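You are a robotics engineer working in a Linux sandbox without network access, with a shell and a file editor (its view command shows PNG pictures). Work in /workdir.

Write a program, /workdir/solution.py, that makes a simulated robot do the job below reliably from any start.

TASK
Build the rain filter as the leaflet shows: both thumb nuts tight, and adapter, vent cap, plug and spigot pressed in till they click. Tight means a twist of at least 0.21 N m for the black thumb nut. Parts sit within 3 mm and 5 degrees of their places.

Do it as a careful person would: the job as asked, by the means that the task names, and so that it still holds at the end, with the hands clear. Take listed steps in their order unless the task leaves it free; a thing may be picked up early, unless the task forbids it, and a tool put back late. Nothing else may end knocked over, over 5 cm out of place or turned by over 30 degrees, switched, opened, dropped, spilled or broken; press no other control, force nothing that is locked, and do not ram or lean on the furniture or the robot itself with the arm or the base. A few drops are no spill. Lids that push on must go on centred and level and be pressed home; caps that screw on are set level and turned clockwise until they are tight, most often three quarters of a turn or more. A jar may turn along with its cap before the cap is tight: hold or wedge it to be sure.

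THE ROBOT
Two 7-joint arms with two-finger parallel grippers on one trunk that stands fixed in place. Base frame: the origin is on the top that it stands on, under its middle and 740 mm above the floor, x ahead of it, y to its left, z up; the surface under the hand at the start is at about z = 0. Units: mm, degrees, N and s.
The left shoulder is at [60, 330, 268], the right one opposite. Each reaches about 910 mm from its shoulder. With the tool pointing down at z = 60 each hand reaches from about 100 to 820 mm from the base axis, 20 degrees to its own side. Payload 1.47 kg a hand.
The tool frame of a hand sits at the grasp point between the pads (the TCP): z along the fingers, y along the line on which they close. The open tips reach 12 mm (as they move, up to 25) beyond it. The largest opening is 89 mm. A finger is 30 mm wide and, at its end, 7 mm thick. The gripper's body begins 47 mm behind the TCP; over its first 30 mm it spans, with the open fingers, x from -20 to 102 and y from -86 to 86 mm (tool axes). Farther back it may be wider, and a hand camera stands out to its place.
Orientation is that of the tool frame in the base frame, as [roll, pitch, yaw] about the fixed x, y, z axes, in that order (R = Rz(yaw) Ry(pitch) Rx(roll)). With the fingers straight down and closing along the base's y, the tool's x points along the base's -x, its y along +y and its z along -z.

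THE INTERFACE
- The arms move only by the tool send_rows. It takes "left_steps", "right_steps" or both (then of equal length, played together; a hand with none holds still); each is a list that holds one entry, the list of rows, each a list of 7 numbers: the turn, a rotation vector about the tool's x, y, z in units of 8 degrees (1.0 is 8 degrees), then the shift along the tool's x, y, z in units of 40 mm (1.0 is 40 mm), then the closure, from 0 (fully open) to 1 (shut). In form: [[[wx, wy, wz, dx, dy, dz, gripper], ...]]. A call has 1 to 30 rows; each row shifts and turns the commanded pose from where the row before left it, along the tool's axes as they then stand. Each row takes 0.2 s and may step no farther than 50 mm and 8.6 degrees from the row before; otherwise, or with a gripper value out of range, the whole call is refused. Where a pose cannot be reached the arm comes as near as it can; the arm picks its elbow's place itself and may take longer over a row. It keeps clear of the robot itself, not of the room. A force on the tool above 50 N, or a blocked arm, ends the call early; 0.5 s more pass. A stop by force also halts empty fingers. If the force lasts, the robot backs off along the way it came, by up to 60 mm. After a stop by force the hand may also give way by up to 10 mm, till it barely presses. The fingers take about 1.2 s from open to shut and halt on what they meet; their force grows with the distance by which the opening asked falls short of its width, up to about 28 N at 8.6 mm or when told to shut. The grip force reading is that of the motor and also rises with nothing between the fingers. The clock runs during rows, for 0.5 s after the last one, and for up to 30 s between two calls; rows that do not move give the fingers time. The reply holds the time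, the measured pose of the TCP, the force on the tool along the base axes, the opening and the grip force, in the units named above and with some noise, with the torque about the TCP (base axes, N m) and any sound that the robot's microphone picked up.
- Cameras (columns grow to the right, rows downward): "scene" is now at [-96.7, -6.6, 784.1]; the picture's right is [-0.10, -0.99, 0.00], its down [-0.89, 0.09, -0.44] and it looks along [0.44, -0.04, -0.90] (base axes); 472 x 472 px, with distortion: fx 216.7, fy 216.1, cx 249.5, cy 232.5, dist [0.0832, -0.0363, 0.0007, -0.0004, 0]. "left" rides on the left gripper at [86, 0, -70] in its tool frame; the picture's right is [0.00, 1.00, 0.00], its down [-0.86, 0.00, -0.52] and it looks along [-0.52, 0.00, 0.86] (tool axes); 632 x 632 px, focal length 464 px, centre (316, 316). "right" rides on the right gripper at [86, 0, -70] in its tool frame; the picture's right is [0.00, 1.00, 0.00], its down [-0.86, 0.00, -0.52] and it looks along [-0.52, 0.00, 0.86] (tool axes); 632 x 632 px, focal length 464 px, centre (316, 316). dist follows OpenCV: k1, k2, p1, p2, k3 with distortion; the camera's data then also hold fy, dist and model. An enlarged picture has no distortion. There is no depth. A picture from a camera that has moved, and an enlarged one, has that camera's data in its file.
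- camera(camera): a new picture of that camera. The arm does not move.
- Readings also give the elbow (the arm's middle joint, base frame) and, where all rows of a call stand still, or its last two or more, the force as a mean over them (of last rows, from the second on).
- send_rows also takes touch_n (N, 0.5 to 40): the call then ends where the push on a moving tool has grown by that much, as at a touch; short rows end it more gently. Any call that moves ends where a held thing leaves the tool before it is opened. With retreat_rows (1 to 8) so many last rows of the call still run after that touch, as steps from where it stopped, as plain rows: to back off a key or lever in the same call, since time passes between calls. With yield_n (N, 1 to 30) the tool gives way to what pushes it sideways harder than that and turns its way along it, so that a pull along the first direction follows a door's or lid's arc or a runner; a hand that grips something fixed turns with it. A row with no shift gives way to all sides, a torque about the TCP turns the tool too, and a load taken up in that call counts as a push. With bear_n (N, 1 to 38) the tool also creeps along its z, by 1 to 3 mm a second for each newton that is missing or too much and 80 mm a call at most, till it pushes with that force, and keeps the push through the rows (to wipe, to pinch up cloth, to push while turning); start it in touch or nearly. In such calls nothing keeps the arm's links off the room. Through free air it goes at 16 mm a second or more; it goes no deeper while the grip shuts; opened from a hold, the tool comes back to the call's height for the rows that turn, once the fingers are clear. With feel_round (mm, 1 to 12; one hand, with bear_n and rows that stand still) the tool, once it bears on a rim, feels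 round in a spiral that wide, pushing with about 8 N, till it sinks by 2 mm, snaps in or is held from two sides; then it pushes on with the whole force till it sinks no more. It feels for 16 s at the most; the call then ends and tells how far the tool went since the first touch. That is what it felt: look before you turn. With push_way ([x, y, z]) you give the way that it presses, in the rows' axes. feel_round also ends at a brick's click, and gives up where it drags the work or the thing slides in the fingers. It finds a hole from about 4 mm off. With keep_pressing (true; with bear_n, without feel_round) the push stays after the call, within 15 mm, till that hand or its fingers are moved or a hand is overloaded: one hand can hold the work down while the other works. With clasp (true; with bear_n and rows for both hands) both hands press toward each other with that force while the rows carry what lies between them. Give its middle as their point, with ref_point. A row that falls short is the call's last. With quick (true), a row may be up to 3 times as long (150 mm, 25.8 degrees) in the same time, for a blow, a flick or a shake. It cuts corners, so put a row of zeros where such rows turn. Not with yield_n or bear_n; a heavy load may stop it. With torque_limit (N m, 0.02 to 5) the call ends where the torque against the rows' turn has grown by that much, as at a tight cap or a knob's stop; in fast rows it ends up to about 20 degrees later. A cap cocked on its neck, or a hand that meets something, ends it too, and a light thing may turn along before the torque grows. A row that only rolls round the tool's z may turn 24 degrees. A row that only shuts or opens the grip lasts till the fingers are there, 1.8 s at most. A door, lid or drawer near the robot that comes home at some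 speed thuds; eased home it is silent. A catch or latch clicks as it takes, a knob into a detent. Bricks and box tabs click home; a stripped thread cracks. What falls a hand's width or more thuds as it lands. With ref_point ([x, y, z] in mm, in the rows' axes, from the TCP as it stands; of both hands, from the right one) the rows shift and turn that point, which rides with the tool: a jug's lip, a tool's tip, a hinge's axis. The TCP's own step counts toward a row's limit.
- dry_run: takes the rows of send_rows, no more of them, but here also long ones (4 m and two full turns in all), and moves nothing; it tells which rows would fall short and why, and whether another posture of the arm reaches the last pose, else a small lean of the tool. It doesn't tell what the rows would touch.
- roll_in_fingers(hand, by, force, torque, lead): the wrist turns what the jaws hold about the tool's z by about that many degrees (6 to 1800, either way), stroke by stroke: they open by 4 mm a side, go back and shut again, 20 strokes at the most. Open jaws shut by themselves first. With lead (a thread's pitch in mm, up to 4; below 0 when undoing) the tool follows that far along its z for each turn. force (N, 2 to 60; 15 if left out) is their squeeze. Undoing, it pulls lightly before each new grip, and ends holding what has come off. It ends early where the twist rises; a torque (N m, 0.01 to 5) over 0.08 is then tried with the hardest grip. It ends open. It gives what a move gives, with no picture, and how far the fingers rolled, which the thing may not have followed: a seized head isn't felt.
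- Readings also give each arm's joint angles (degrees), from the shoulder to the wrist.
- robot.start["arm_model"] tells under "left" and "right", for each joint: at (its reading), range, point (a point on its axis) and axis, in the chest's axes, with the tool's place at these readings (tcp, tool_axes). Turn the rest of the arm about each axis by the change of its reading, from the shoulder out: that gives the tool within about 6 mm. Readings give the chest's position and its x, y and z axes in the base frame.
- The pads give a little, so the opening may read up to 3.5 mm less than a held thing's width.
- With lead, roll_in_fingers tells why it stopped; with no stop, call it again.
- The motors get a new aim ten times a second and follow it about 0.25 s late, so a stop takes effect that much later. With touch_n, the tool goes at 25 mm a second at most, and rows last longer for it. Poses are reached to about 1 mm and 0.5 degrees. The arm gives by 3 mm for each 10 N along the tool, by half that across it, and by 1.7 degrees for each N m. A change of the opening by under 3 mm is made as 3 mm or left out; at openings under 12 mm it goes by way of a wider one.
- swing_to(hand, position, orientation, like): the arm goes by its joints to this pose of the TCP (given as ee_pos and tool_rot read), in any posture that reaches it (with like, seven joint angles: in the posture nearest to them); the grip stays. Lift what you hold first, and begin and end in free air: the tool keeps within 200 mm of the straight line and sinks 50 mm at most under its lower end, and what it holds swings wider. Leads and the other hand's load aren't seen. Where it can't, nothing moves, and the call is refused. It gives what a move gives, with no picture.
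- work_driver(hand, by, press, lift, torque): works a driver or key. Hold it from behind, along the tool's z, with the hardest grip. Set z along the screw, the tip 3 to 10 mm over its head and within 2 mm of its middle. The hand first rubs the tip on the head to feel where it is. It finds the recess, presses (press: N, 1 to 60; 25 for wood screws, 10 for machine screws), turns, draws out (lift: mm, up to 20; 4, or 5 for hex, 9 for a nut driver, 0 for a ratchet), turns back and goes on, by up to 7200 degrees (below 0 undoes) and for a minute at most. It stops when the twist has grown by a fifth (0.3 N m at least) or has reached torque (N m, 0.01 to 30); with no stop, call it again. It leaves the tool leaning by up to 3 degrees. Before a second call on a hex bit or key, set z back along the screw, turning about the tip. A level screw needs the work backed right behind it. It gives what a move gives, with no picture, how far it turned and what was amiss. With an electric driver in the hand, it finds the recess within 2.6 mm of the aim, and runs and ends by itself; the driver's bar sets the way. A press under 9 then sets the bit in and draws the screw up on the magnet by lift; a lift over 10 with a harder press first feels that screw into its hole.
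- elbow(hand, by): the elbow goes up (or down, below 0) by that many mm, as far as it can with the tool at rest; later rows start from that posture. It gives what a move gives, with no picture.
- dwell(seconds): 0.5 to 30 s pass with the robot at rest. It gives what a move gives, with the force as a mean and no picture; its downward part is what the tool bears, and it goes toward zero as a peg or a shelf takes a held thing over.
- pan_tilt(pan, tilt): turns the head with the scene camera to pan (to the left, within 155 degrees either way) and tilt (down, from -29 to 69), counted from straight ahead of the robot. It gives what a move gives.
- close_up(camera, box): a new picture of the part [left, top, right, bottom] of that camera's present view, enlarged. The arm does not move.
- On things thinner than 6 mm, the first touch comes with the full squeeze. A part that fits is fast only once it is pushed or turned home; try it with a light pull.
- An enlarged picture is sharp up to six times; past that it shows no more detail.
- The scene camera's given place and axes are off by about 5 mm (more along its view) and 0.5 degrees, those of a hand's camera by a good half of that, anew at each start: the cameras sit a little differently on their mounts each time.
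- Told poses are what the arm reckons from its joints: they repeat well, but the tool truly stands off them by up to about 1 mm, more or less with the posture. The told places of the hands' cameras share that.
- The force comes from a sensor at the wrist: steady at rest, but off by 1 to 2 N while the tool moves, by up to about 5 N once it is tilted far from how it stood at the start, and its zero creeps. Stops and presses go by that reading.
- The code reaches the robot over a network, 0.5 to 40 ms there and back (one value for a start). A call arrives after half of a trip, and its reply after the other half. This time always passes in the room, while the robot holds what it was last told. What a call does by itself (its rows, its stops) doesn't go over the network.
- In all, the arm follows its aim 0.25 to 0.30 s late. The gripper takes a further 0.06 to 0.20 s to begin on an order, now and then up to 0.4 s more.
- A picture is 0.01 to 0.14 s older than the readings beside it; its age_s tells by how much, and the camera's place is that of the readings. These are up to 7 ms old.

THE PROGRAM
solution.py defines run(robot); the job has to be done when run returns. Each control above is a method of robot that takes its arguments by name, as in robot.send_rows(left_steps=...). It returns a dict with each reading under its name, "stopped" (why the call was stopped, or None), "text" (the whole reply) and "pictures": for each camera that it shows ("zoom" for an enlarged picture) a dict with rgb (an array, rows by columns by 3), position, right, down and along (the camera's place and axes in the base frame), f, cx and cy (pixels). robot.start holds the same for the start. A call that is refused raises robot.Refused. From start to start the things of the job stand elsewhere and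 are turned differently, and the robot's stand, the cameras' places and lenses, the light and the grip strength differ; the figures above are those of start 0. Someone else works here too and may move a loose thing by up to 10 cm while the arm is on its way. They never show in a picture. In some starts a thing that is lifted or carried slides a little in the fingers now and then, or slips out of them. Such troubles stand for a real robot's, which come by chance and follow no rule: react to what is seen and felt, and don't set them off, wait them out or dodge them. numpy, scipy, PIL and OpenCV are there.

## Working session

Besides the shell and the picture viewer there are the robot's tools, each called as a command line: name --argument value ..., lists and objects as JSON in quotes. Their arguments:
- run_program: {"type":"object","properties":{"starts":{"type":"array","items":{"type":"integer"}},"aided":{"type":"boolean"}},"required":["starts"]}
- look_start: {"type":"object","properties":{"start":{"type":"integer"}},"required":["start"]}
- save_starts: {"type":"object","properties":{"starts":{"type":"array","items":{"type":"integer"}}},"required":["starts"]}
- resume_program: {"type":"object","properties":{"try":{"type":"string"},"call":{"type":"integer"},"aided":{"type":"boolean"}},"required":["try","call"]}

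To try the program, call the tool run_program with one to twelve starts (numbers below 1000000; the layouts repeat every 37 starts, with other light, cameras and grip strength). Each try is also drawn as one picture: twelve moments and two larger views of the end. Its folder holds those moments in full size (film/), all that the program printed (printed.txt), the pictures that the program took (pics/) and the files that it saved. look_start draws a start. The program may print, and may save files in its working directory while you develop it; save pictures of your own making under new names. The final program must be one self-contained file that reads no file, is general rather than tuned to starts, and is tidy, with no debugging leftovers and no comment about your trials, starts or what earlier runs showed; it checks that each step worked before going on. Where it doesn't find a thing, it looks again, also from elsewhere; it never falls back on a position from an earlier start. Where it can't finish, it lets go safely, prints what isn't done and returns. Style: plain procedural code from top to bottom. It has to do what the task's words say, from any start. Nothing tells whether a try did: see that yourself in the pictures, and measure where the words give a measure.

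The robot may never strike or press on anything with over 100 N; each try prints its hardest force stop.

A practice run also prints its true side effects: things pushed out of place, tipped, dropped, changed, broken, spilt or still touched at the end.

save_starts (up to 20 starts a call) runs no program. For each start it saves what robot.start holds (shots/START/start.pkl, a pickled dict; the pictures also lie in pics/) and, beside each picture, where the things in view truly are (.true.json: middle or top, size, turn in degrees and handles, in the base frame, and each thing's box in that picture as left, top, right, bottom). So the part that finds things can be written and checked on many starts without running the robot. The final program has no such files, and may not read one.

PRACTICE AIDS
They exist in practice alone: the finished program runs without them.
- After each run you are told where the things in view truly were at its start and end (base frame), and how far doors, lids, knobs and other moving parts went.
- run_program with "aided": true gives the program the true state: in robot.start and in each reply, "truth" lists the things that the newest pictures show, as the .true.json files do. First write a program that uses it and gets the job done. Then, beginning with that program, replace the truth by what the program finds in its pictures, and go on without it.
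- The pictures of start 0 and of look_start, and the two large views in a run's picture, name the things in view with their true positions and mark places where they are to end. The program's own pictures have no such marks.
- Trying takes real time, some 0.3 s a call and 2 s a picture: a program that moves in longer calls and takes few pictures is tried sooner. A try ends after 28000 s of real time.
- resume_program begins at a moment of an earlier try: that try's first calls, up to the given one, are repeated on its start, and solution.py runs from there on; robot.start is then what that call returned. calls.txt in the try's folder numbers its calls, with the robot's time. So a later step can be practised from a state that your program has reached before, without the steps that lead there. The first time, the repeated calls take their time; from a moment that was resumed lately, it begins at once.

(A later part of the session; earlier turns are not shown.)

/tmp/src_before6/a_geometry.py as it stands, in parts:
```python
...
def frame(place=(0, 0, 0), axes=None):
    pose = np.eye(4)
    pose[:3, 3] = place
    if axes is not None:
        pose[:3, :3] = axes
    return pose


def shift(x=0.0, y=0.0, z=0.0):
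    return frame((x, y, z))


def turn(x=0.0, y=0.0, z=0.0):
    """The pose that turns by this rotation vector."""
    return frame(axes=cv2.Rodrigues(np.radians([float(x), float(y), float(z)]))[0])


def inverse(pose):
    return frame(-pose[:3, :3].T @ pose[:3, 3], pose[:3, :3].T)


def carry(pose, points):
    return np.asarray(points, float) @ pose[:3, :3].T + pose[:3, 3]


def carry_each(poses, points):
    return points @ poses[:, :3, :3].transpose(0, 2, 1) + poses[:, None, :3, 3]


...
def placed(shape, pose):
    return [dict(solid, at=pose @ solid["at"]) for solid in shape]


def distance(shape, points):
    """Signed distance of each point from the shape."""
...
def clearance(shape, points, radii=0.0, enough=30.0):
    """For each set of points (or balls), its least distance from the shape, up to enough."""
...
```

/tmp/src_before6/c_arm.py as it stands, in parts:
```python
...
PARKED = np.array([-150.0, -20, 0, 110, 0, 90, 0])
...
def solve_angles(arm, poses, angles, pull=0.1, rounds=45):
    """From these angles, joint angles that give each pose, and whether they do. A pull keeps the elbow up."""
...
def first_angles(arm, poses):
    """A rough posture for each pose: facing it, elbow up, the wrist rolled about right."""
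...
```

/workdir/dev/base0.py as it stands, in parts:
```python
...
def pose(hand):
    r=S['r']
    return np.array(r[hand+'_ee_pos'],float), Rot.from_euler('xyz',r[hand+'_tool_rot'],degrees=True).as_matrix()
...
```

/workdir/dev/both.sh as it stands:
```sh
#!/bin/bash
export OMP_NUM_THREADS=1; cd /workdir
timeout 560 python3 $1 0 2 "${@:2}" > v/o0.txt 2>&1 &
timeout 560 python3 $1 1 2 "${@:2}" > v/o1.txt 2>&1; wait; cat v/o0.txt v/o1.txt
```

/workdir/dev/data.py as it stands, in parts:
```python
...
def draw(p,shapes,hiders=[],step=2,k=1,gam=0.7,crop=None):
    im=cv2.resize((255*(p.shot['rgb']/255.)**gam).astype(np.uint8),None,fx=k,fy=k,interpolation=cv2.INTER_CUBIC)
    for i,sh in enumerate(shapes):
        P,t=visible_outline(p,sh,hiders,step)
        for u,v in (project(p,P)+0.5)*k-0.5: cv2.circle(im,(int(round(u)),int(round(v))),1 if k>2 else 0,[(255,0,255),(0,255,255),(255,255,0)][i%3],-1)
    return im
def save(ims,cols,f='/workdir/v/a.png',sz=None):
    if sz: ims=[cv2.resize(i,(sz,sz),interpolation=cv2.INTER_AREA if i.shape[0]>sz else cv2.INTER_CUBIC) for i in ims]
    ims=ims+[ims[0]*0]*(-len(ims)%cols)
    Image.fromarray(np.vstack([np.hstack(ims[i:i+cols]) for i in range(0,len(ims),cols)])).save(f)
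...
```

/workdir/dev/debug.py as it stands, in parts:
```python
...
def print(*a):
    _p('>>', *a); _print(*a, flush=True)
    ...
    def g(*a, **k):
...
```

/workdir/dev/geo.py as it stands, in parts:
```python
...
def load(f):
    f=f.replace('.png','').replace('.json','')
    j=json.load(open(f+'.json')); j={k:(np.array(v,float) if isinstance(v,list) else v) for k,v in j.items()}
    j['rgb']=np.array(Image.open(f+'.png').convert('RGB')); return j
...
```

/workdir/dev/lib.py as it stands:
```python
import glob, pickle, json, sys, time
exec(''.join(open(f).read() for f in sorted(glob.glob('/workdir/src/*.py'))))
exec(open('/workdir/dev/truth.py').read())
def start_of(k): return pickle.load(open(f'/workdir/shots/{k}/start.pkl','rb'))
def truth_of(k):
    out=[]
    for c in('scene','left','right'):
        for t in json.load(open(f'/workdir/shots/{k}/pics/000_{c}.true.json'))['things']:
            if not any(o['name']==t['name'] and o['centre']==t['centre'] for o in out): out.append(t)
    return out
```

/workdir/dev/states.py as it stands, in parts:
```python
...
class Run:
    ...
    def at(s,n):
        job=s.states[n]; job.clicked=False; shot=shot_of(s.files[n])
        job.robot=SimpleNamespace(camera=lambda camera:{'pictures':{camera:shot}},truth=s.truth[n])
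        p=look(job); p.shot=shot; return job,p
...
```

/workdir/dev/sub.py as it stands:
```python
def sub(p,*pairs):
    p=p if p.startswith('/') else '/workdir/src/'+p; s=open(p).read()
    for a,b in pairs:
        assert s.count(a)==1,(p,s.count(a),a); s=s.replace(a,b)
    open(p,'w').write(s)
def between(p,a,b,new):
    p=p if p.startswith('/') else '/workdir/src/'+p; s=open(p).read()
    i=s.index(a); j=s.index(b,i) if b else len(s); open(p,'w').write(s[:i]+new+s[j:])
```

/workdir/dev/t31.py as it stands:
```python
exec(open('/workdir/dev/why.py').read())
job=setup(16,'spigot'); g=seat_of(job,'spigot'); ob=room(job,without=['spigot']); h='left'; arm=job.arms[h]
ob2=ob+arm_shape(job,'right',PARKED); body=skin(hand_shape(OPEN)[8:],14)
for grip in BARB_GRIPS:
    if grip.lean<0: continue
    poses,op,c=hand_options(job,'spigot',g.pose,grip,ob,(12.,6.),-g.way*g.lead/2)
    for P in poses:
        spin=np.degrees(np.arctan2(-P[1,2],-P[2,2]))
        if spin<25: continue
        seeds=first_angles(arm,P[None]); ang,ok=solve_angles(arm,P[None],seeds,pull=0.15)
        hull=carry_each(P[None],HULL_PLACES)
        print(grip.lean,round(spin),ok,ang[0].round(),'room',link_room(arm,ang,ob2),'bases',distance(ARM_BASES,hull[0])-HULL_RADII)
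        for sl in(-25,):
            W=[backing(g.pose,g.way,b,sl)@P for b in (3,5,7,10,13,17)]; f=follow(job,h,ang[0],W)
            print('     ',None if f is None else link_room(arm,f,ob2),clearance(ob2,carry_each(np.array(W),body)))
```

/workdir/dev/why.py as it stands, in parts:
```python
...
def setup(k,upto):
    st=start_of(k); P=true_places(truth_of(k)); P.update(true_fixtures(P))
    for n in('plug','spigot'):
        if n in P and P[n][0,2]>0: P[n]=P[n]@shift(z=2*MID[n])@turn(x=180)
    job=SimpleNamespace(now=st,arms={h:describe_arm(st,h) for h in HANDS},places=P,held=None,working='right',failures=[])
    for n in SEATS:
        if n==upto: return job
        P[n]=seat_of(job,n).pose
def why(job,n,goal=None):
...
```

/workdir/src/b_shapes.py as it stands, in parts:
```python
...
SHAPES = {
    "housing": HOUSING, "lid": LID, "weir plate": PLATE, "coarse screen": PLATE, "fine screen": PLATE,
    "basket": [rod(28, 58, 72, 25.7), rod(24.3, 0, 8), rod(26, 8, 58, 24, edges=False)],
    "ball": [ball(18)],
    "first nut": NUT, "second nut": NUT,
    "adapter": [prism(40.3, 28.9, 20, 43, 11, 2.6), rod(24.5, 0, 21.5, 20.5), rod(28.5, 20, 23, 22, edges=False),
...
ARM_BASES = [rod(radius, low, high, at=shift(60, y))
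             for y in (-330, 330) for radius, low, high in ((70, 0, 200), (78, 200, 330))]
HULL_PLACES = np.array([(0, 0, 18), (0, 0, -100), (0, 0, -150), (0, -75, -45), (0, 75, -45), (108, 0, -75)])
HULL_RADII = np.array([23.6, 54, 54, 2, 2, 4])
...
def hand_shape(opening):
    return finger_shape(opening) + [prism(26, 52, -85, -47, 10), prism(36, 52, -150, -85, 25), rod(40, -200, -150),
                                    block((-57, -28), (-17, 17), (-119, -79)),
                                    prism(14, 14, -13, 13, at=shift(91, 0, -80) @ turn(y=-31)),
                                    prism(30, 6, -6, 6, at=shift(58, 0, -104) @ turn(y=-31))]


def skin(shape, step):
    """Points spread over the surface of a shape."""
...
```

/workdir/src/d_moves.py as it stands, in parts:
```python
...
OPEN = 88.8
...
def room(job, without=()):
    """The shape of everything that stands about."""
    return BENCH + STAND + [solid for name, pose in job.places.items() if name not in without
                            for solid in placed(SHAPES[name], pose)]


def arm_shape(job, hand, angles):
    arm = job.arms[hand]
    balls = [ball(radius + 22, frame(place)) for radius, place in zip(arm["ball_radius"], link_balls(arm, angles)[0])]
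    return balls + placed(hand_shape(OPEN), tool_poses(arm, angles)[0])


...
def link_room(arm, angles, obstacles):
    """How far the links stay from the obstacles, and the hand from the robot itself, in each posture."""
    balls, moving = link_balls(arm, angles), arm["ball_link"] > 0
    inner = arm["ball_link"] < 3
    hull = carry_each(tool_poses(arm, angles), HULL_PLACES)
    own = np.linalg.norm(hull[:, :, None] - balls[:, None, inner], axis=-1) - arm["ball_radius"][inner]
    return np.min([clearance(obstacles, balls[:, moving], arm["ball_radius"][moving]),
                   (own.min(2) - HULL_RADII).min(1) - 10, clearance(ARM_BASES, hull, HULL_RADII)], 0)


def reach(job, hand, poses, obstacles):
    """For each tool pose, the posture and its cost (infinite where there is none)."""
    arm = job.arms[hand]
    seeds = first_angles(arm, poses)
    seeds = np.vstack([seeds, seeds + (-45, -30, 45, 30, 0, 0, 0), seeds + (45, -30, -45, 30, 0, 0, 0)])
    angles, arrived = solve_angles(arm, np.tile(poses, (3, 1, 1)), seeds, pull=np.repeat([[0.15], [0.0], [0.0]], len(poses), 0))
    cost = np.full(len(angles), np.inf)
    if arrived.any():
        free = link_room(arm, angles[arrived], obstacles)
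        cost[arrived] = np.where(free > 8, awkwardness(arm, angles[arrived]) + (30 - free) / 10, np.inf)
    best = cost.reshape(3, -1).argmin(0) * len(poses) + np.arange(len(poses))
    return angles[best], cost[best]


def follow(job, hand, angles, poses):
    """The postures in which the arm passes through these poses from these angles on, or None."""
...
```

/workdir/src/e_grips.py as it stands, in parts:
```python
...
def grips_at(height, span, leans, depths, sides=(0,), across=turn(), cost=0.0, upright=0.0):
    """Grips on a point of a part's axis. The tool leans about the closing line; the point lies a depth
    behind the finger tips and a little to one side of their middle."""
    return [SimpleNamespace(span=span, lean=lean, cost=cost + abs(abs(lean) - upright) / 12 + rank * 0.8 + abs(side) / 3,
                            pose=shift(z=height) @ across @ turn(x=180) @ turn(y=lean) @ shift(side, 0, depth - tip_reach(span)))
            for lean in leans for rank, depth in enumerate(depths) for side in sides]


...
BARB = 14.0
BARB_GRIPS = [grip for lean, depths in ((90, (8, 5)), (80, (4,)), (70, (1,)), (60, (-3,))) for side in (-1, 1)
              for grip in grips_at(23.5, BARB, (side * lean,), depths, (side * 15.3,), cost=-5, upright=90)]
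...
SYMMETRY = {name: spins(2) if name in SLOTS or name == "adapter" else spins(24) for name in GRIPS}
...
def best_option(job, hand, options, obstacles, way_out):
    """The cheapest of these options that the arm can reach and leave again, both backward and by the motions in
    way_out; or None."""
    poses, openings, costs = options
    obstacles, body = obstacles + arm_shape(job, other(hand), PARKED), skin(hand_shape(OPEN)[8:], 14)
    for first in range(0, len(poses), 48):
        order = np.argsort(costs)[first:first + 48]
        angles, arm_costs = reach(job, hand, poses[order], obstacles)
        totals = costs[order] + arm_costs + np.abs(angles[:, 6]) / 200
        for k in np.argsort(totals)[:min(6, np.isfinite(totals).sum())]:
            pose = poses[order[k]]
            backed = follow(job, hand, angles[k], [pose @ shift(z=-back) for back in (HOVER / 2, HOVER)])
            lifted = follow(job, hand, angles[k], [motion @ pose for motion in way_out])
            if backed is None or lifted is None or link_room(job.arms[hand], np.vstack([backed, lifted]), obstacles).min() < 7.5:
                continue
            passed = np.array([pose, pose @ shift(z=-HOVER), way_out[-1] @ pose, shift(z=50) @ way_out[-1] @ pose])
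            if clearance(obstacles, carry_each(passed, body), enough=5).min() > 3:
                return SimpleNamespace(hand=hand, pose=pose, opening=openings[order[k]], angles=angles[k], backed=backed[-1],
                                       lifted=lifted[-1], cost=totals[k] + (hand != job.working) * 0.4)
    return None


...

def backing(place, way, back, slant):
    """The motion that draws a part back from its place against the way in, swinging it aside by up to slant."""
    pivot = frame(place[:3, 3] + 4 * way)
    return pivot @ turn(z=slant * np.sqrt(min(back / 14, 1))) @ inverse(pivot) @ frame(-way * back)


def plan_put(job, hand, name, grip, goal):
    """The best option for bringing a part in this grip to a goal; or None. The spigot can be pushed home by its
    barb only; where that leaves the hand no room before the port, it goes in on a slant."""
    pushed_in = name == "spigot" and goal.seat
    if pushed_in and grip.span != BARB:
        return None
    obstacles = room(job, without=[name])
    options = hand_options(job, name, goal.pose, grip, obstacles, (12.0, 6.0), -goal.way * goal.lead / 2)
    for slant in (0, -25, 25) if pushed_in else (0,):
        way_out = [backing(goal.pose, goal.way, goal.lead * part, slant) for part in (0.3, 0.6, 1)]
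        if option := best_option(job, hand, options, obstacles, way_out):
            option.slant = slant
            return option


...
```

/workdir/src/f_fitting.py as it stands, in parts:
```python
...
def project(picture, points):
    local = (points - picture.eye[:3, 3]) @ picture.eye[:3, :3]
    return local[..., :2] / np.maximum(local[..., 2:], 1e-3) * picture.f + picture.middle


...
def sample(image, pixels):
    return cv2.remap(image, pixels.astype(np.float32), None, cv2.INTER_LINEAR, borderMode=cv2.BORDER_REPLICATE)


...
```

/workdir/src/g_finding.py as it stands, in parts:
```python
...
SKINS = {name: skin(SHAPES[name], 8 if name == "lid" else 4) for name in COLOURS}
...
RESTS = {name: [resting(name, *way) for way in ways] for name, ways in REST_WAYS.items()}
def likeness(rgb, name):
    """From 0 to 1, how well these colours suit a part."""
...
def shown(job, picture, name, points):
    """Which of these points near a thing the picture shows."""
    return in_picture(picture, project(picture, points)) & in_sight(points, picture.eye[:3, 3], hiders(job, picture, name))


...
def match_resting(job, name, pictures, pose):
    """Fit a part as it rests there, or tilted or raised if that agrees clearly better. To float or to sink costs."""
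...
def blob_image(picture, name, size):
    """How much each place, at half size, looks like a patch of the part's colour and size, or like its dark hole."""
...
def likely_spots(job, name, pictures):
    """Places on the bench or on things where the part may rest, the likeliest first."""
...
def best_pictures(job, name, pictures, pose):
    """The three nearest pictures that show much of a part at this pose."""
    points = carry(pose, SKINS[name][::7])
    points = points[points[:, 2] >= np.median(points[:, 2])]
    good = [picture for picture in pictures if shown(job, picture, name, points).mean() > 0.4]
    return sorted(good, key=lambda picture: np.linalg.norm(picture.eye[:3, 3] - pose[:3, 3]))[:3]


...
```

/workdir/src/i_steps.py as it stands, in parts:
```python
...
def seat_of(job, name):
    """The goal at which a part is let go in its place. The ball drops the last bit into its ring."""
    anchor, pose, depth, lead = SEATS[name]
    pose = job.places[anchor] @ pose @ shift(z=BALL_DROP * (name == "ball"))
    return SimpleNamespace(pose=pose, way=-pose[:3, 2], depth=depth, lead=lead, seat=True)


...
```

```bash
cd /workdir && python3 - <<'EOF'
import pickle,re,numpy as np
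f=open('/workdir/runs/022_start16/log.pkl','rb')
while True:
    try: n,name,a,r=pickle.load(f)
    except EOFError: break
    if n in list(range(570,616))+[665,666,667]+list(range(736,748)):
        t=r.get('text','')
        m=[l for l in t.splitlines() if 'reach' in l or 'stopped' in l]
        print(n,name,r.get('left_ee_pos'),r.get('left_tool_rot'),r.get('left_force'),r.get('refused',''),[x[-120:] for x in m])
EOF
```

```text
570 swing_to [149.9, 395.0, 72.4] [-134.7, 7.1, 162.1] [-0.9, 3.8, -1.5]  []
571 send_rows [149.6, 396.2, 72.6] [-134.7, 7.1, 162.1] [-0.9, 3.8, -1.1]  []
572 send_rows [149.6, 396.2, 72.6] [-134.7, 7.1, 162.1] [-1.2, 3.6, -1.3]  []
573 send_rows [149.6, 396.2, 72.6] [-134.7, 7.1, 162.1] [-0.9, 3.5, -1.3]  []
574 send_rows [149.6, 396.2, 72.6] [-134.7, 7.1, 162.1] [-0.9, 3.4, -1.1]  []
575 camera None None None  []
576 send_rows [149.6, 396.2, 72.6] [-134.7, 7.1, 162.1] [-1.2, 3.7, -1.3]  []
577 send_rows [149.6, 396.2, 72.6] [-134.7, 7.1, 162.1] [-1.0, 3.5, -1.2]  []
578 send_rows [149.6, 396.2, 72.6] [-134.7, 7.1, 162.1] [-1.0, 3.5, -1.2]  []
579 send_rows [149.6, 396.2, 72.6] [-134.7, 7.1, 162.1] [-1.0, 3.7, -1.1]  []
580 camera None None None  []
581 send_rows [149.6, 396.2, 72.6] [-134.7, 7.1, 162.1] [-1.0, 3.5, -1.0]  []
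582 send_rows [149.6, 396.2, 72.6] [-134.7, 7.1, 162.1] [-1.0, 3.5, -1.0]  []
583 send_rows [149.6, 396.2, 72.6] [-134.7, 7.1, 162.1] [-1.1, 3.6, -1.1]  []
584 send_rows [149.6, 396.2, 72.6] [-134.7, 7.1, 162.1] [-1.0, 3.4, -1.1]  []
585 send_rows [149.6, 396.2, 72.6] [-134.7, 7.1, 162.1] [-0.9, 3.7, -1.0]  []
586 send_rows [152.8, 390.9, 72.2] [-134.6, 7.3, 164.3] [-0.8, 3.3, -1.0]  []
587 send_rows [153.5, 389.7, 71.7] [-134.6, 7.3, 165.8] [-1.5, 3.0, -0.5]  []
588 send_rows [149.6, 396.2, 71.7] [-134.6, 7.4, 162.0] [-0.6, 3.4, -1.1]  []
589 swing_to [150.1, 396.4, 142.0] [-134.7, 7.5, 162.0] [-1.2, 3.6, -1.1]  []
590 swing_to [155.7, 424.5, 100.1] [-134.7, 7.4, 162.1] [-1.0, 2.9, -0.8]  []
591 swing_to [149.9, 395.3, 72.4] [-134.7, 7.4, 162.0] [-0.9, 3.5, -1.1]  []
592 camera None None None  []
593 camera None None None  []
594 send_rows [149.9, 395.5, 72.5] [-134.7, 7.4, 162.0] [-0.8, 3.3, -0.6]  []
595 send_rows [149.8, 395.4, 72.5] [-134.7, 7.4, 162.0] [-0.9, 3.4, -1.2]  []
596 send_rows [149.9, 395.4, 72.5] [-134.7, 7.4, 162.0] [-0.9, 3.4, -1.1]  []
597 send_rows [149.9, 395.4, 72.5] [-134.7, 7.4, 162.0] [-0.8, 3.3, -0.9]  []
598 send_rows [149.9, 395.4, 72.5] [-134.7, 7.4, 162.0] [-0.9, 3.0, -0.9]  []
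599 send_rows [152.7, 391.5, 71.5] [-134.3, 7.2, 164.2] [-0.5, 3.3, -1.2]  []
600 send_rows [152.5, 391.3, 71.3] [-134.3, 7.2, 164.7] [-0.4, 3.1, -1.2]  []
601 send_rows [150.3, 395.2, 72.9] [-134.8, 7.5, 162.1] [-1.0, 2.9, -1.4]  []
602 swing_to [150.4, 395.4, 143.3] [-134.7, 7.4, 162.1] [-0.7, 3.1, -1.0]  []
603 swing_to [155.6, 423.8, 100.6] [-134.8, 7.4, 162.2] [-1.0, 3.0, -0.9]  []
604 swing_to [149.5, 394.6, 72.3] [-134.7, 7.3, 162.2] [-1.2, 3.3, -1.3]  []
605 send_rows [149.4, 396.0, 72.4] [-134.7, 7.4, 162.2] [-1.0, 3.1, -1.1]  []
606 send_rows [149.9, 395.4, 71.9] [-134.7, 7.3, 162.2] [-0.7, 3.4, -1.1]  []
607 camera None None None  []
608 camera None None None  []
609 send_rows [149.8, 395.4, 71.9] [-134.7, 7.3, 162.2] [-0.9, 3.3, -0.9]  []
610 send_rows [149.8, 395.4, 71.9] [-134.7, 7.3, 162.2] [-0.9, 3.3, -1.1]  []
611 send_rows [152.5, 392.2, 71.9] [-134.3, 7.1, 163.9] [-0.9, 3.3, -0.7]  []
612 send_rows [152.8, 391.0, 71.5] [-134.5, 7.2, 165.0] [-1.2, 3.4, -0.7]  []
613 send_rows [152.9, 391.0, 71.5] [-134.5, 7.2, 165.0] [-1.2, 3.4, -0.9]  ["h, approached as far as the arm can: row 1 (row 1: the arm would meet the robot's body; short by 5.0 mm and 3.0 degrees)"]
614 send_rows [152.8, 391.0, 71.5] [-134.5, 7.2, 165.0] [-1.2, 3.3, -1.0]  ["h, approached as far as the arm can: row 1 (row 1: the arm would meet the robot's body; short by 6.0 mm and 3.0 degrees)"]
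615 send_rows [152.8, 391.0, 71.5] [-134.5, 7.2, 165.0] [-1.2, 3.3, -1.2]  ["h, approached as far as the arm can: row 1 (row 1: the arm would meet the robot's body; short by 5.0 mm and 3.0 degrees)"]
665 send_rows [152.6, 392.9, 73.0] [-134.7, 7.4, 164.3] [-1.3, 2.6, -0.7]  []
666 send_rows [153.7, 388.9, 72.0] [-134.3, 7.2, 167.5] [-2.0, 1.9, -0.3]  []
667 send_rows [153.8, 389.0, 72.0] [-134.3, 7.2, 167.5] [-1.6, 1.3, 0.0]  []
736 send_rows [149.9, 395.4, 72.8] [-134.9, 7.8, 162.0] [-1.2, 2.9, -0.8]  []
737 send_rows [149.9, 395.4, 72.8] [-134.9, 7.8, 162.0] [-1.3, 2.9, -0.5]  []
738 send_rows [153.0, 391.5, 71.7] [-134.6, 7.2, 164.5] [-2.8, 1.8, -0.3]  []
739 send_rows [155.3, 387.8, 72.8] [-134.6, 7.6, 168.3] [-2.0, 0.6, 0.8]  []
740 send_rows [155.8, 383.8, 72.7] [-134.3, 7.6, 172.8] [-2.8, 3.5, 1.9]  []
741 send_rows [156.0, 375.4, 71.9] [-134.3, 7.2, 178.0] [-2.7, 0.0, 0.6]  []
742 send_rows [156.5, 372.8, 72.0] [-134.5, 7.3, -177.9] [-2.9, 4.0, 0.1]  ["on the tool changed by as much as was asked; the commanded pose now lies on the row's line, as far along as the tool got"]
743 send_rows [157.4, 372.6, 72.1] [-134.5, 7.0, -178.2] [-10.4, 4.0, 0.6]  []
744 send_rows [158.0, 372.3, 71.7] [-134.4, 6.8, -178.6] [-17.5, 4.0, 0.3]  []
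745 send_rows [159.3, 372.2, 73.0] [-134.2, 6.3, -178.8] [-26.4, 5.4, 5.3]  []
746 send_rows [158.9, 372.0, 73.0] [-134.4, 7.0, -178.0] [0.7, 0.5, -3.8]  []
747 send_rows [158.9, 372.0, 73.0] [-134.4, 7.0, -178.0] [-6.0, 0.9, 0.6]  []
```

```bash
cd /workdir && cat > /tmp/e.py <<'EOF'
exec(open('dev/sub.py').read())
sub('e_grips.py',("slant * np.sqrt(min(back / 14, 1))","slant * np.sqrt(back / 17)"),("(0, -25, 25) if","(0, -30, 30) if"),("(80, (4,))","(80, (3,))"))
EOF
python3 /tmp/e.py; sed -i 's/for sl in(-25,)/for sl in(-30,)/' dev/t31.py; OMP_NUM_THREADS=1 python3 dev/t31.py | grep -A1 "^80 45"; dev/both.sh dev/plan_all.py 16 34;  OMP_NUM_THREADS=1 python3 dev/mkresume.py 021_start16 spigot
```

```text
80 45 [ True] [-73. -24.  -1. 174.  22.  73.  96.] room [8.5] bases [ 8.5 11.3 32.1 17.2 80.9 10. ]
      [10.2 10.5 10.8 11.3 11.1  6.4] [17.  14.3 12.6  7.9  2.9 -0.7]
16 440 81s spig:NONE[253, 167, 21] [spigot no hand reaches it!!]
34 440 81s spig:NONE[288, 145, 21] [spigot no hand reaches it!!]
1818 solution.py
resume 021_start16 at call 510
```

```bash
cd /workdir && cat > dev/t33.py <<'EOF'
exec(open('/workdir/dev/why.py').read())
job=setup(16,'spigot'); g=seat_of(job,'spigot'); ob=room(job,without=['spigot']); h='left'; arm=job.arms[h]
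print(arm['range'].T)
ob2=ob+arm_shape(job,'right',PARKED); body=skin(hand_shape(OPEN)[8:],14)
grip=grips_at(23.5,BARB,(80,),(3,),(15.3,))[0]
for P in g.pose@SYMMETRY['spigot']@grip.pose:
    if abs(np.degrees(np.arctan2(-P[1,2],-P[2,2]))-45)>1: continue
    ang,ok=solve_angles(arm,P[None],first_angles(arm,P[None]),pull=0.15)
    for sl,tw,pitch in((-25,0,0),(-28,0,0),(-30,0,0),(-30,5,0),(-30,8,0),(-33,10,0),(-28,5,0),(-30,0,5),(-30,0,-5),(-30,0,-10)):
        pivot=frame(g.pose[:3,3]+4*g.way); W=[]
        for b in(0,2,5,8,12,17):
            k=np.sqrt(b/17); W.append(pivot@turn(z=sl*k)@turn(y=pitch*k)@turn(x=tw*k)@inverse(pivot)@frame(-g.way*b)@P)
        W=np.array(W); f=follow(job,h,ang[0],W)
        corner=np.linalg.norm(carry_each(W,np.array([[15.3,-14,24.8]]))[:,0,:2]-(60,330),axis=1)
        hull=distance(ARM_BASES,carry_each(W,HULL_PLACES))-HULL_RADII
        print(sl,tw,pitch,'corner',corner,'tip',hull[:,0]+93.6,'rest',hull[:,1:].min(1),'links',None if f is None else link_room(arm,f,ob2),'body',clearance(ob2,carry_each(W,body)))
    pts=carry(W[-1],body); 
    for n in job.places: 
        d=distance(placed(SHAPES[n],job.places[n]),pts)
        if d.min()<15: print(n,d.min(),body[d.argmin()],pts[d.argmin()])
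EOF
OMP_NUM_THREADS=1 python3 dev/t33.py
```

```text
[[-175. -116. -175.   -3. -175.  -95. -175.]
 [ 175.  118.  175.  181.  175.  178.  175.]]
-25 0 0 corner [85.  83.2 81.8 81.  80.6 81.1] tip [102.1 102.9 102.6 102.4 102.2 102.4] rest [10.  17.  16.4 16.1 16.1 16.9] links [8.5 9.3 9.  8.8 8.6 8.8] body [13.4 21.8 16.9 14.4 12.5  9.5]
-28 0 0 corner [85.  83.3 82.4 82.2 82.6 84.1] tip [102.1 103.3 103.5 103.7 104.1 105.2] rest [10.  17.3 17.2 17.5 18.2 20. ] links [ 8.5  9.7  9.9 10.1 10.5 10.4] body [13.4 20.3 15.2 13.   8.5  2.2]
-30 0 0 corner [85.  83.5 82.9 83.  83.9 86.2] tip [102.1 103.6 104.1 104.5 105.4 107. ] rest [10.  17.5 17.8 18.4 19.7 22.1] links [ 8.5 10.  10.5 10.9 11.8  6.4] body [13.4 19.4 14.3 11.   4.5 -0.7]
-30 5 0 corner [85.  83.4 82.8 82.8 83.7 85.9] tip [102.1 103.6 104.1 104.5 105.4 107. ] rest [10.  16.1 14.9 14.1 13.8 14.4] links [ 8.5 10.  10.5 10.9 11.8 13.4] body [13.4 22.6 19.  14.8  9.7  2.8]
-30 8 0 corner [85.  83.4 82.7 82.8 83.6 85.8] tip [102.1 103.6 104.1 104.5 105.3 106.9] rest [10.  15.3 13.2 11.7 10.4  9.9] links [ 8.5 10.  10.5 10.9 10.4  9.9] body [13.4 24.7 20.2 15.8 11.7  8.5]
-33 10 0 corner [85.  83.6 83.5 84.1 85.8 89.1] tip [102.1 104.  105.  105.9 107.4 109.8] rest [10.  15.  12.8 11.2  9.9  9.7] links [ 8.5 10.4 11.4 11.2  9.9  9.7] body [13.4 25.1 17.6 12.6  8.6  6.2]
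-28 5 0 corner [85.  83.3 82.3 82.  82.3 83.8] tip [102.1 103.3 103.5 103.6 104.  105.1] rest [10.  15.9 14.4 13.3 12.5 12.4] links [ 8.5  9.7  9.9 10.  10.4 11.5] body [13.4 23.4 20.8 17.5 13.1  7.8]
-30 0 5 corner [85.  83.6 83.1 83.3 84.2 86.4] tip [102.1 103.7 104.2 104.6 105.5 107.2] rest [10.  20.1 21.4 22.5 23.9 25.9] links [ 8.5 10.  10.6 11.  10.2  5.6] body [13.4 18.  13.9  7.2  0.2  0.4]
-30 0 -5 corner [85.  83.4 82.8 82.9 83.9 86.2] tip [102.1 103.6 104.1 104.6 105.5 107.1] rest [10.  15.  14.4 14.7 16.1 19.2] links [ 8.5 10.  10.5 11.  11.9  9. ] body [13.4 20.9 15.4 12.5  7.3  1.6]
-30 0 -10 corner [85.  83.4 82.8 83.  84.  86.4] tip [102.1 103.6 104.2 104.7 105.7 107.4] rest [10.  12.6 11.2 11.4 13.1 17. ] links [ 8.5 10.  10.6 11.1 12.1 13.2] body [13.4 22.6 17.1 13.6  9.8  5. ]
lid 5.007427 [-28.7  44.7 -85. ] [205.8 479.6  95.1]
adapter 6.4198723 [ -57.   17. -119.] [221.3 479.4 144.9]
housing 5.208616 [-28.7  44.7 -85. ] [205.8 479.6  95.1]
```

```bash
cd /workdir && cat > /tmp/e.py <<'EOF'
exec(open('dev/sub.py').read())
between('e_grips.py','def backing(','def plan_put(','''def backing(place, way, back, slant):
    """The motion that draws a part back from its place against the way in. With a slant, it swings aside as it
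    comes out, and the hand rolls up a little."""
    pivot, swung = frame(place[:3, 3] + 4 * way), slant * np.sqrt(back / 17)
    return pivot @ turn(z=swung) @ turn(*-0.3 * swung * way) @ inverse(pivot) @ frame(-way * back)


''')
sub('e_grips.py',("(0, -30, 30) if","(0, -33, 33) if"))
EOF
python3 /tmp/e.py; dev/both.sh dev/plan_all.py 16 34;  OMP_NUM_THREADS=1 python3 dev/mkresume.py 021_start16 spigot
```

```text
16 440 12s spig:l-80/17 [spigot no hand reaches it!!]
34 440 14s spig:l-80/16 [spigot no hand reaches it!!]
1819 solution.py
resume 021_start16 at call 510
```

resume_program --try "021_start16" --call 510 --aided true

```text
start 16: the program ran to its end; ended at 1037 s after 202 calls; force stops 0; side effects: none; picture: runs/023_start16/film.png
truly, at the start (base frame, mm): weir plate middle [365.0, 700.0, 44.0], turned -90.0 degrees; coarse screen middle [365.0, 658.0, 44.0], turned -90.0 degrees; fine screen middle [365.0, 742.0, 44.0], turned -90.0 degrees; leaf basket middle [57.0, 610.0, 36.0], turned -15.0 degrees; float ball middle [476.0, 376.0, 18.0], turned -4.0 degrees; filter lid middle [390.0, 440.0, 64.0], turned -90.0 degrees; black thumb nut middle [76.0, 101.0, 8.0], turned 128.0 degrees; black thumb nut middle [466.0, 171.0, 8.0], turned 86.0 degrees; downspout adapter middle [247.0, 683.0, 22.0], turned -152.0 degrees; vent cap middle [311.0, 49.0, 10.0], turned -140.0 degrees; drain plug middle [306.0, 167.0, 21.0], turned -95.0 degrees; hose spigot middle [239.0, 168.0, 21.0], turned -95.0 degrees; brass thumb nut middle [250.0, -185.0, 113.0], turned -90.0 degrees; cracked roller middle [245.0, -50.0, 20.0], turned -90.0 degrees; steel roller middle [250.0, -185.0, 78.0], turned 90.0 degrees; nylon roller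 middle [250.0, -185.0, 44.0], turned 90.0 degrees
truly, at the end (base frame, mm): filter lid middle [259.0, 440.0, 109.0], turned -90.0 degrees; black thumb nut middle [260.0, 302.0, 108.0], turned 114.0 degrees; vent cap middle [260.0, 358.0, 110.0], turned -82.0 degrees; hose spigot middle [185.0, 358.0, 60.0], turned 90.0 degrees
spigot: it lies otherwise than it seemed to
spigot: this grip does not suit its place
spigot: this grip does not suit its place
spigot: it has slid in the fingers
spigot: this grip does not suit its place
spigot: this grip does not suit its place
spigot: it lies otherwise than it seemed to
```

```bash
cd /workdir && cut -c1-200 runs/023_start16/debug.txt
```

```text
[510 746s] == MOUNT spigot
[510 746s]   plan spigot right lean 90 span 14.0 open 21 cost 4.7 staged True 9.8s
[520 773s]   find spigot n=1 0.59 0.1s at [238.7 167.6  20.9] err [-0.3 -0.4 -0.1] tilt 90/90
[523 775s]   find spigot n=2 0.56 0.2s at [238.8 167.6  20.9] err [-0.2 -0.4 -0.1] tilt 90/90
[528 782s]   feel short -0.5 F [-0.4 -0.5  0.7] 
[531 784s]   took w=14.7 at [238.3 167.4  91.4] err [ 0.3 -0.6  0.4] tilt 90/90
[533 788s]   hold [0.4 0.1 0. ] at [460.8  60.   50.6] err [-0.2 -0.   0.6] tilt 90/90
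[536 790s]   hold [0.4 0.  0. ] at [460.2  60.9  28. ] err [ 0.2 -0.1 -0. ] tilt 90/90
[542 798s]   feel short 4.4 F [-0.2 -0.4  0.1] 
[544 800s]   plan spigot left lean 80 span 14.0 open 36 cost 10.3 staged False 3.4s
[556 826s]   find spigot n=1 0.58 0.1s at [459.3  53.   12.4] err [-0.7  1.  -0.6] tilt 90/90
[556 826s]   !! take: it lies otherwise than it seemed to
[556 826s] >> spigot: it lies otherwise than it seemed to
[556 826s]   plan spigot left lean -80 span 14.0 open 36 cost 10.6 staged False 3.0s
[562 838s]   find spigot n=1 0.56 0.1s at [460.4  53.1  12.9] err [ 0.4  1.1 -0.1] tilt 90/90
[564 839s]   find spigot n=2 0.57 0.1s at [460.4  53.   12.9] err [ 0.4  1.  -0.1] tilt 90/90
[566 842s]   feel short -0.3 F [-0.6  1.5  0.1] 
[569 845s]   took w=14.7 at [460.   52.2  83.2] err [0.  0.2 0.2] tilt 90/90
[569 845s]   !! put: this grip does not suit its place
[569 845s] >> spigot: this grip does not suit its place
[572 847s]   hold [0.6 0.1 0.1] at [460.8  52.8  51.2] err [0.8 0.8 0.2] tilt 90/90
[574 849s]   hold [0.7 0.  0. ] at [460.2  52.6  28.4] err [0.2 0.6 0.4] tilt 90/90
[577 853s]   feel short 3.7 F [-0.3  1.5  0.2] 
[579 855s]   plan spigot left lean 80 span 14.0 open 36 cost 13.5 staged False 3.4s
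[585 868s]   find spigot n=1 0.60 0.1s at [460.6  52.1  12.9] err [ 0.6  1.1 -0.1] tilt 90/90
[587 869s]   find spigot n=2 0.59 0.2s at [460.4  52.1  12.9] err [ 0.4  1.1 -0.1] tilt 90/90
[589 872s]   feel short -0.4 F [-0.5  1.5  0.3] 
[592 875s]   took w=14.3 at [460.4  52.   83.3] err [0.4 1.  0.3] tilt 90/90
[592 875s]   !! put: this grip does not suit its place
[592 875s] >> spigot: this grip does not suit its place
[595 877s]   hold [0.4 0.1 0. ] at [460.4  52.4  50.6] err [0.4 0.4 0.6] tilt 90/90
[598 880s]   hold [0.4 0.1 0. ] at [460.6  52.1  28.2] err [0.6 1.1 0.2] tilt 90/90
[604 887s]   feel short 3.7 F [-1.   1.6  0.7] 
[606 890s]   plan spigot left lean -80 span 14.0 open 36 cost 14.6 staged False 3.3s
[612 902s]   find spigot n=1 0.58 0.1s at [460.5  52.8  12.9] err [ 0.5  0.8 -0.1] tilt 90/90
[615 904s]   find spigot n=2 0.58 0.1s at [460.5  52.5  12.9] err [ 0.5  0.5 -0.1] tilt 90/90
[619 909s]   feel short -0.4 F [-0.3  1.3  0.4] 
[622 912s]   took w=14.3 at [460.7  52.9  83. ] err [ 0.7  0.9 -0. ] tilt 90/90
[632 924s]   !! check_hold: it has slid in the fingers
[632 924s]   !! put: it has slid in the fingers
[632 924s] >> spigot: it has slid in the fingers
[632 924s]   !! put: this grip does not suit its place
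[632 924s] >> spigot: this grip does not suit its place
[637 932s]   hold [0.3 3.  0.8] at [462.3  53.3  48.9] err [ 0.3  1.3 -0.1] tilt 89/87
[640 936s]   hold [0.4 0.  0.1] at [460.3  52.8  27.6] err [0.3 0.8 0.6] tilt 90/88
[646 944s]   feel short 3.2 F [-0.2  0.9  0.9] 
[648 946s]   plan spigot left lean 80 span 14.0 open 36 cost 17.5 staged False 3.7s
[654 958s]   find spigot n=1 0.59 0.1s at [461.5  52.4  12.9] err [ 0.5  0.4 -0.1] tilt 90/90
[656 959s]   find spigot n=2 0.58 0.2s at [461.4  52.5  12.9] err [ 0.4  0.5 -0.1] tilt 90/90
[658 962s]   feel short 1.3 F [-0.3  1.3  0.7] 
[661 965s]   took w=14.3 at [461.4  52.   82.4] err [0.4 0.  0.4] tilt 90/90
[661 965s]   !! put: this grip does not suit its place
[661 965s] >> spigot: this grip does not suit its place
[663 967s]   hold [0.4 0.2 0. ] at [460.9  52.2  51. ] err [-0.1  0.2  0. ] tilt 90/90
[665 968s]   hold [0.4 0.1 0. ] at [461.3  52.2  27.8] err [ 0.3  1.2 -0.2] tilt 90/90
[667 972s]   feel short 4.1 F [-1.1  2.   0.3] 
[669 975s]   plan spigot left lean -80 span 14.0 open 36 cost 18.6 staged False 3.7s
[675 987s]   find spigot n=1 0.60 0.1s at [461.4  45.4  12.9] err [ 0.4  0.4 -0.1] tilt 90/90
[675 987s]   !! take: it lies otherwise than it seemed to
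[675 987s] >> spigot: it lies otherwise than it seemed to
[675 987s]   plan spigot left lean 80 span 14.0 open 36 cost 17.5 staged False 3.6s
[681 998s]   find spigot n=1 0.61 0.1s at [461.   45.2  12.9] err [ 0.   0.2 -0.1] tilt 90/90
[683 1000s]   find spigot n=2 0.60 0.2s at [460.9  45.3  12.9] err [-0.1  0.3 -0.1] tilt 90/90
[684 1002s]   feel short -0.3 F [-0.2  1.4  0.8] 
[687 1005s]   took w=14.7 at [460.1  44.9  82.8] err [ 0.1 -0.1 -0.2] tilt 91/90
[692 1012s]   hold [0.4 0.3 0.1] at [171.5 377.1  60.1] err [0.5 0.1 0.1] tilt 90/91
[692 1012s]   housing 0.66 [260.  440.    0.1] 0.05
[693 1012s]   hold [0.4 0.1 0.1] at [171.5 377.   60.2] err [ 0.5  0.  -0.8] tilt 90/91
[693 1012s]   housing 0.68 [259.9 440.2  -0. ] 0.06
[699 1020s]   feel short -0.4 F [-0.8  2.9 -0.4] 
[700 1021s]   feel short 0.5 F [-0.9  3.2 -0.6] 
[701 1022s]   feel short -0.7 F [-1.   3.  -0.7] 
[702 1024s]   feel short 0.5 F [-2.   4.3 -2.7] 
[703 1025s]   feel short 3.3 F [1.7 0.4 0.1] 
[706 1028s]   PUSH clicked True F [-18.6  -1.7   3.8] 
[712 1037s] END
```

```bash
cd /workdir && cat > /tmp/e.py <<'EOF'
exec(open('dev/sub.py').read())
sub('d_moves.py',("""    return np.min([clearance(obstacles, balls[:, moving], arm["ball_radius"][moving]),""","""    return np.min([clearance(obstacles, balls[:, moving], arm["ball_radius"][moving]),"""),
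("""def reach(job, hand, poses, obstacles):""",'''def least_room(job):
    """The room that the arm needs. Plans for a part that is not yet held leave more, as it may come to sit a little off."""
    return 6.0 if job.held else 8.0


def reach(job, hand, poses, obstacles):'''),("free > 8,","free > least_room(job),"))
sub('e_grips.py',(".min() < 7.5:",".min() < least_room(job):"))
EOF
python3 /tmp/e.py; cat > dev/t34.py <<'EOF'
exec(open('/workdir/dev/states.py').read())
R=Run('021_start0')
ns=[n for n in R.states if isinstance(n,int) and 36<=n<=66]; print(ns)
pics=[R.at(n)[1] for n in ns]; job=R.states[(66,'basket')]
T=shift(45,-172,0); ims=[]
for p in pics:
    ims.append(draw(p,[placed(SHAPES['vent cap'],T),placed(SHAPES['vent cap'],job.places['vent cap'])]))
save(ims,3,sz=500)
job.places.pop('vent cap')
sh=best_pictures(job,'vent cap',pics,T); print(len(sh))
print(match_resting(job,'vent cap',sh,T))
print(likely_spots(job,'vent cap',pics))
EOF
OMP_NUM_THREADS=1 python3 dev/t34.py
```

```text
[38, 41, 44, 47, 50, 53, 56, 59, 66]
3
(array([[   1. ,    0. ,    0. ,   45.3],
       [  -0. ,    1. ,   -0. , -171.2],
       [  -0. ,    0. ,    1. ,   -0. ],
       [   0. ,    0. ,    0. ,    1. ]]), np.float64(0.7748514757782486))
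[array([  15. , -115.9,    0. ]), array([102.4, 142.9,   0. ]), array([364.6, 180.1,   8. ]), array([ -13.2, -335.6,    0. ]), array([363.8, 217.2,   8. ]), array([ -27.9, -309.4,    0. ])]
```

View /workdir/v/a.png

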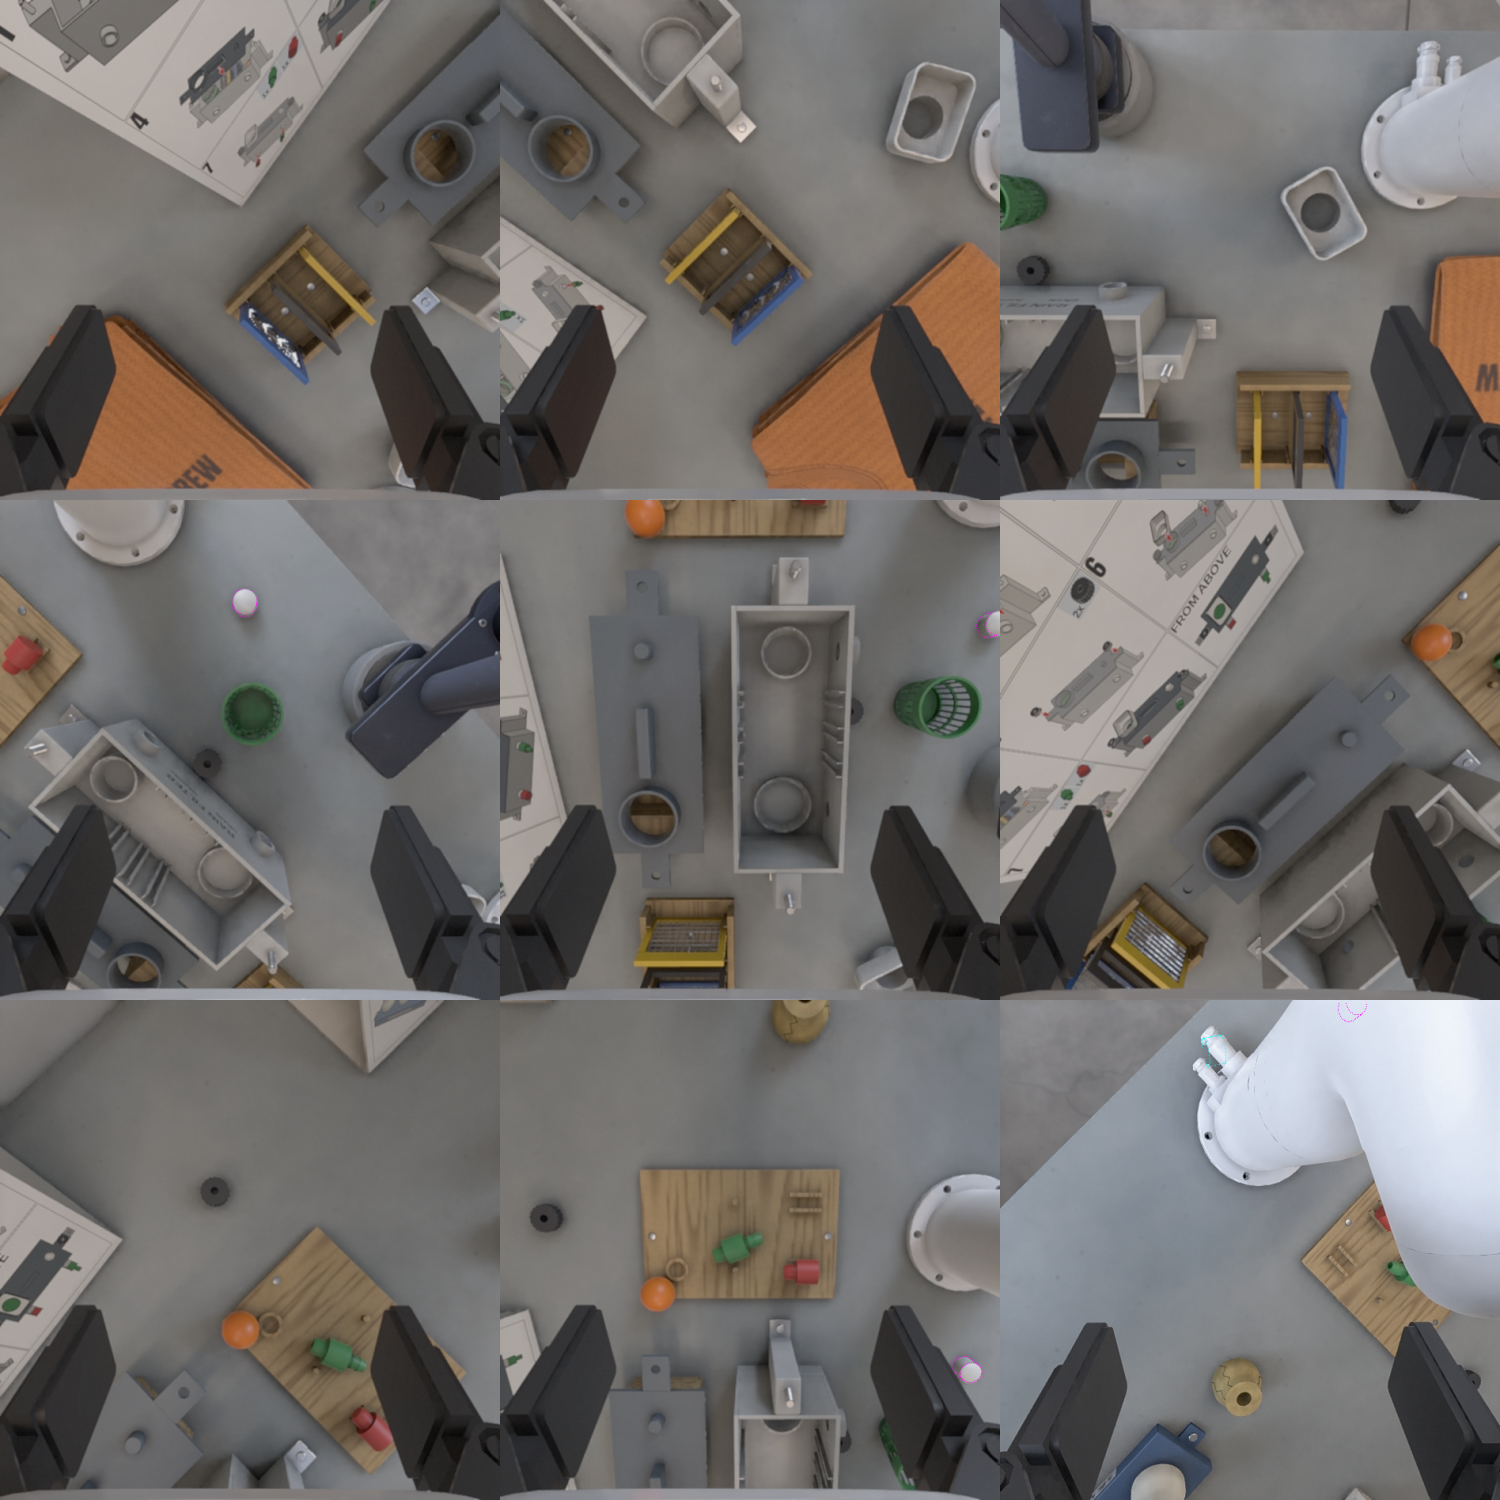

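```bash
cd /workdir && cat >> dev/t34.py <<'EOF'
name='vent cap'; size=np.ptp(carry(RESTS[name][0][0], SKINS[name]), axis=0); c=np.array([[45,-172,11.]])
ims=[]
for p in pics:
    b=blob_image(p,name,size); px=project(p,c)
    print(px, shown(job,p,name,c), sample(b,px[None]/2), b.max(), (b==ndimage.maximum_filter(b,9)).__and__(b>sample(b,px[None]/2)).sum())
    ims+= [np.dstack([np.uint8(255*likeness(p.rgb,name)[::2,::2])]*3), np.dstack([np.uint8(255*np.clip(2*b,0,1))]*3)]
save(ims,6,sz=260)
about=room(job,without=[name]); print(distance(about,c))
EOF
OMP_NUM_THREADS=1 python3 dev/t34.py | tail -11
```

```text
[array([  15. , -115.9,    0. ]), array([102.4, 142.9,   0. ]), array([364.6, 180.1,   8. ]), array([ -13.2, -335.6,    0. ]), array([363.8, 217.2,   8. ]), array([ -27.9, -309.4,    0. ])]
[[949.9 332.2]] [False] [[-0.1]] 0.654229665629603 336
[[ 242.5 -381.9]] [False] [[-0.4]] 0.44398427329347456 311
[[-85.6 163.5]] [False] [[-0.]] 0.7331032300957374 329
[[308.9 129.2]] [ True] [[0.2]] 0.4658200245179953 11
[[625.5 155.8]] [ True] [[0.]] 0.8117189582549935 62
[[700.7 528.8]] [False] [[0.2]] 0.4391502321681764 11
[[543.3 845.3]] [False] [[0.1]] 0.4251528742102435 24
[[591.7 467.6]] [ True] [[0.1]] 0.537378779145335 21
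[[447.    5.2]] [False] [[0.]] 0.4751951533967746 112
[11.]
```

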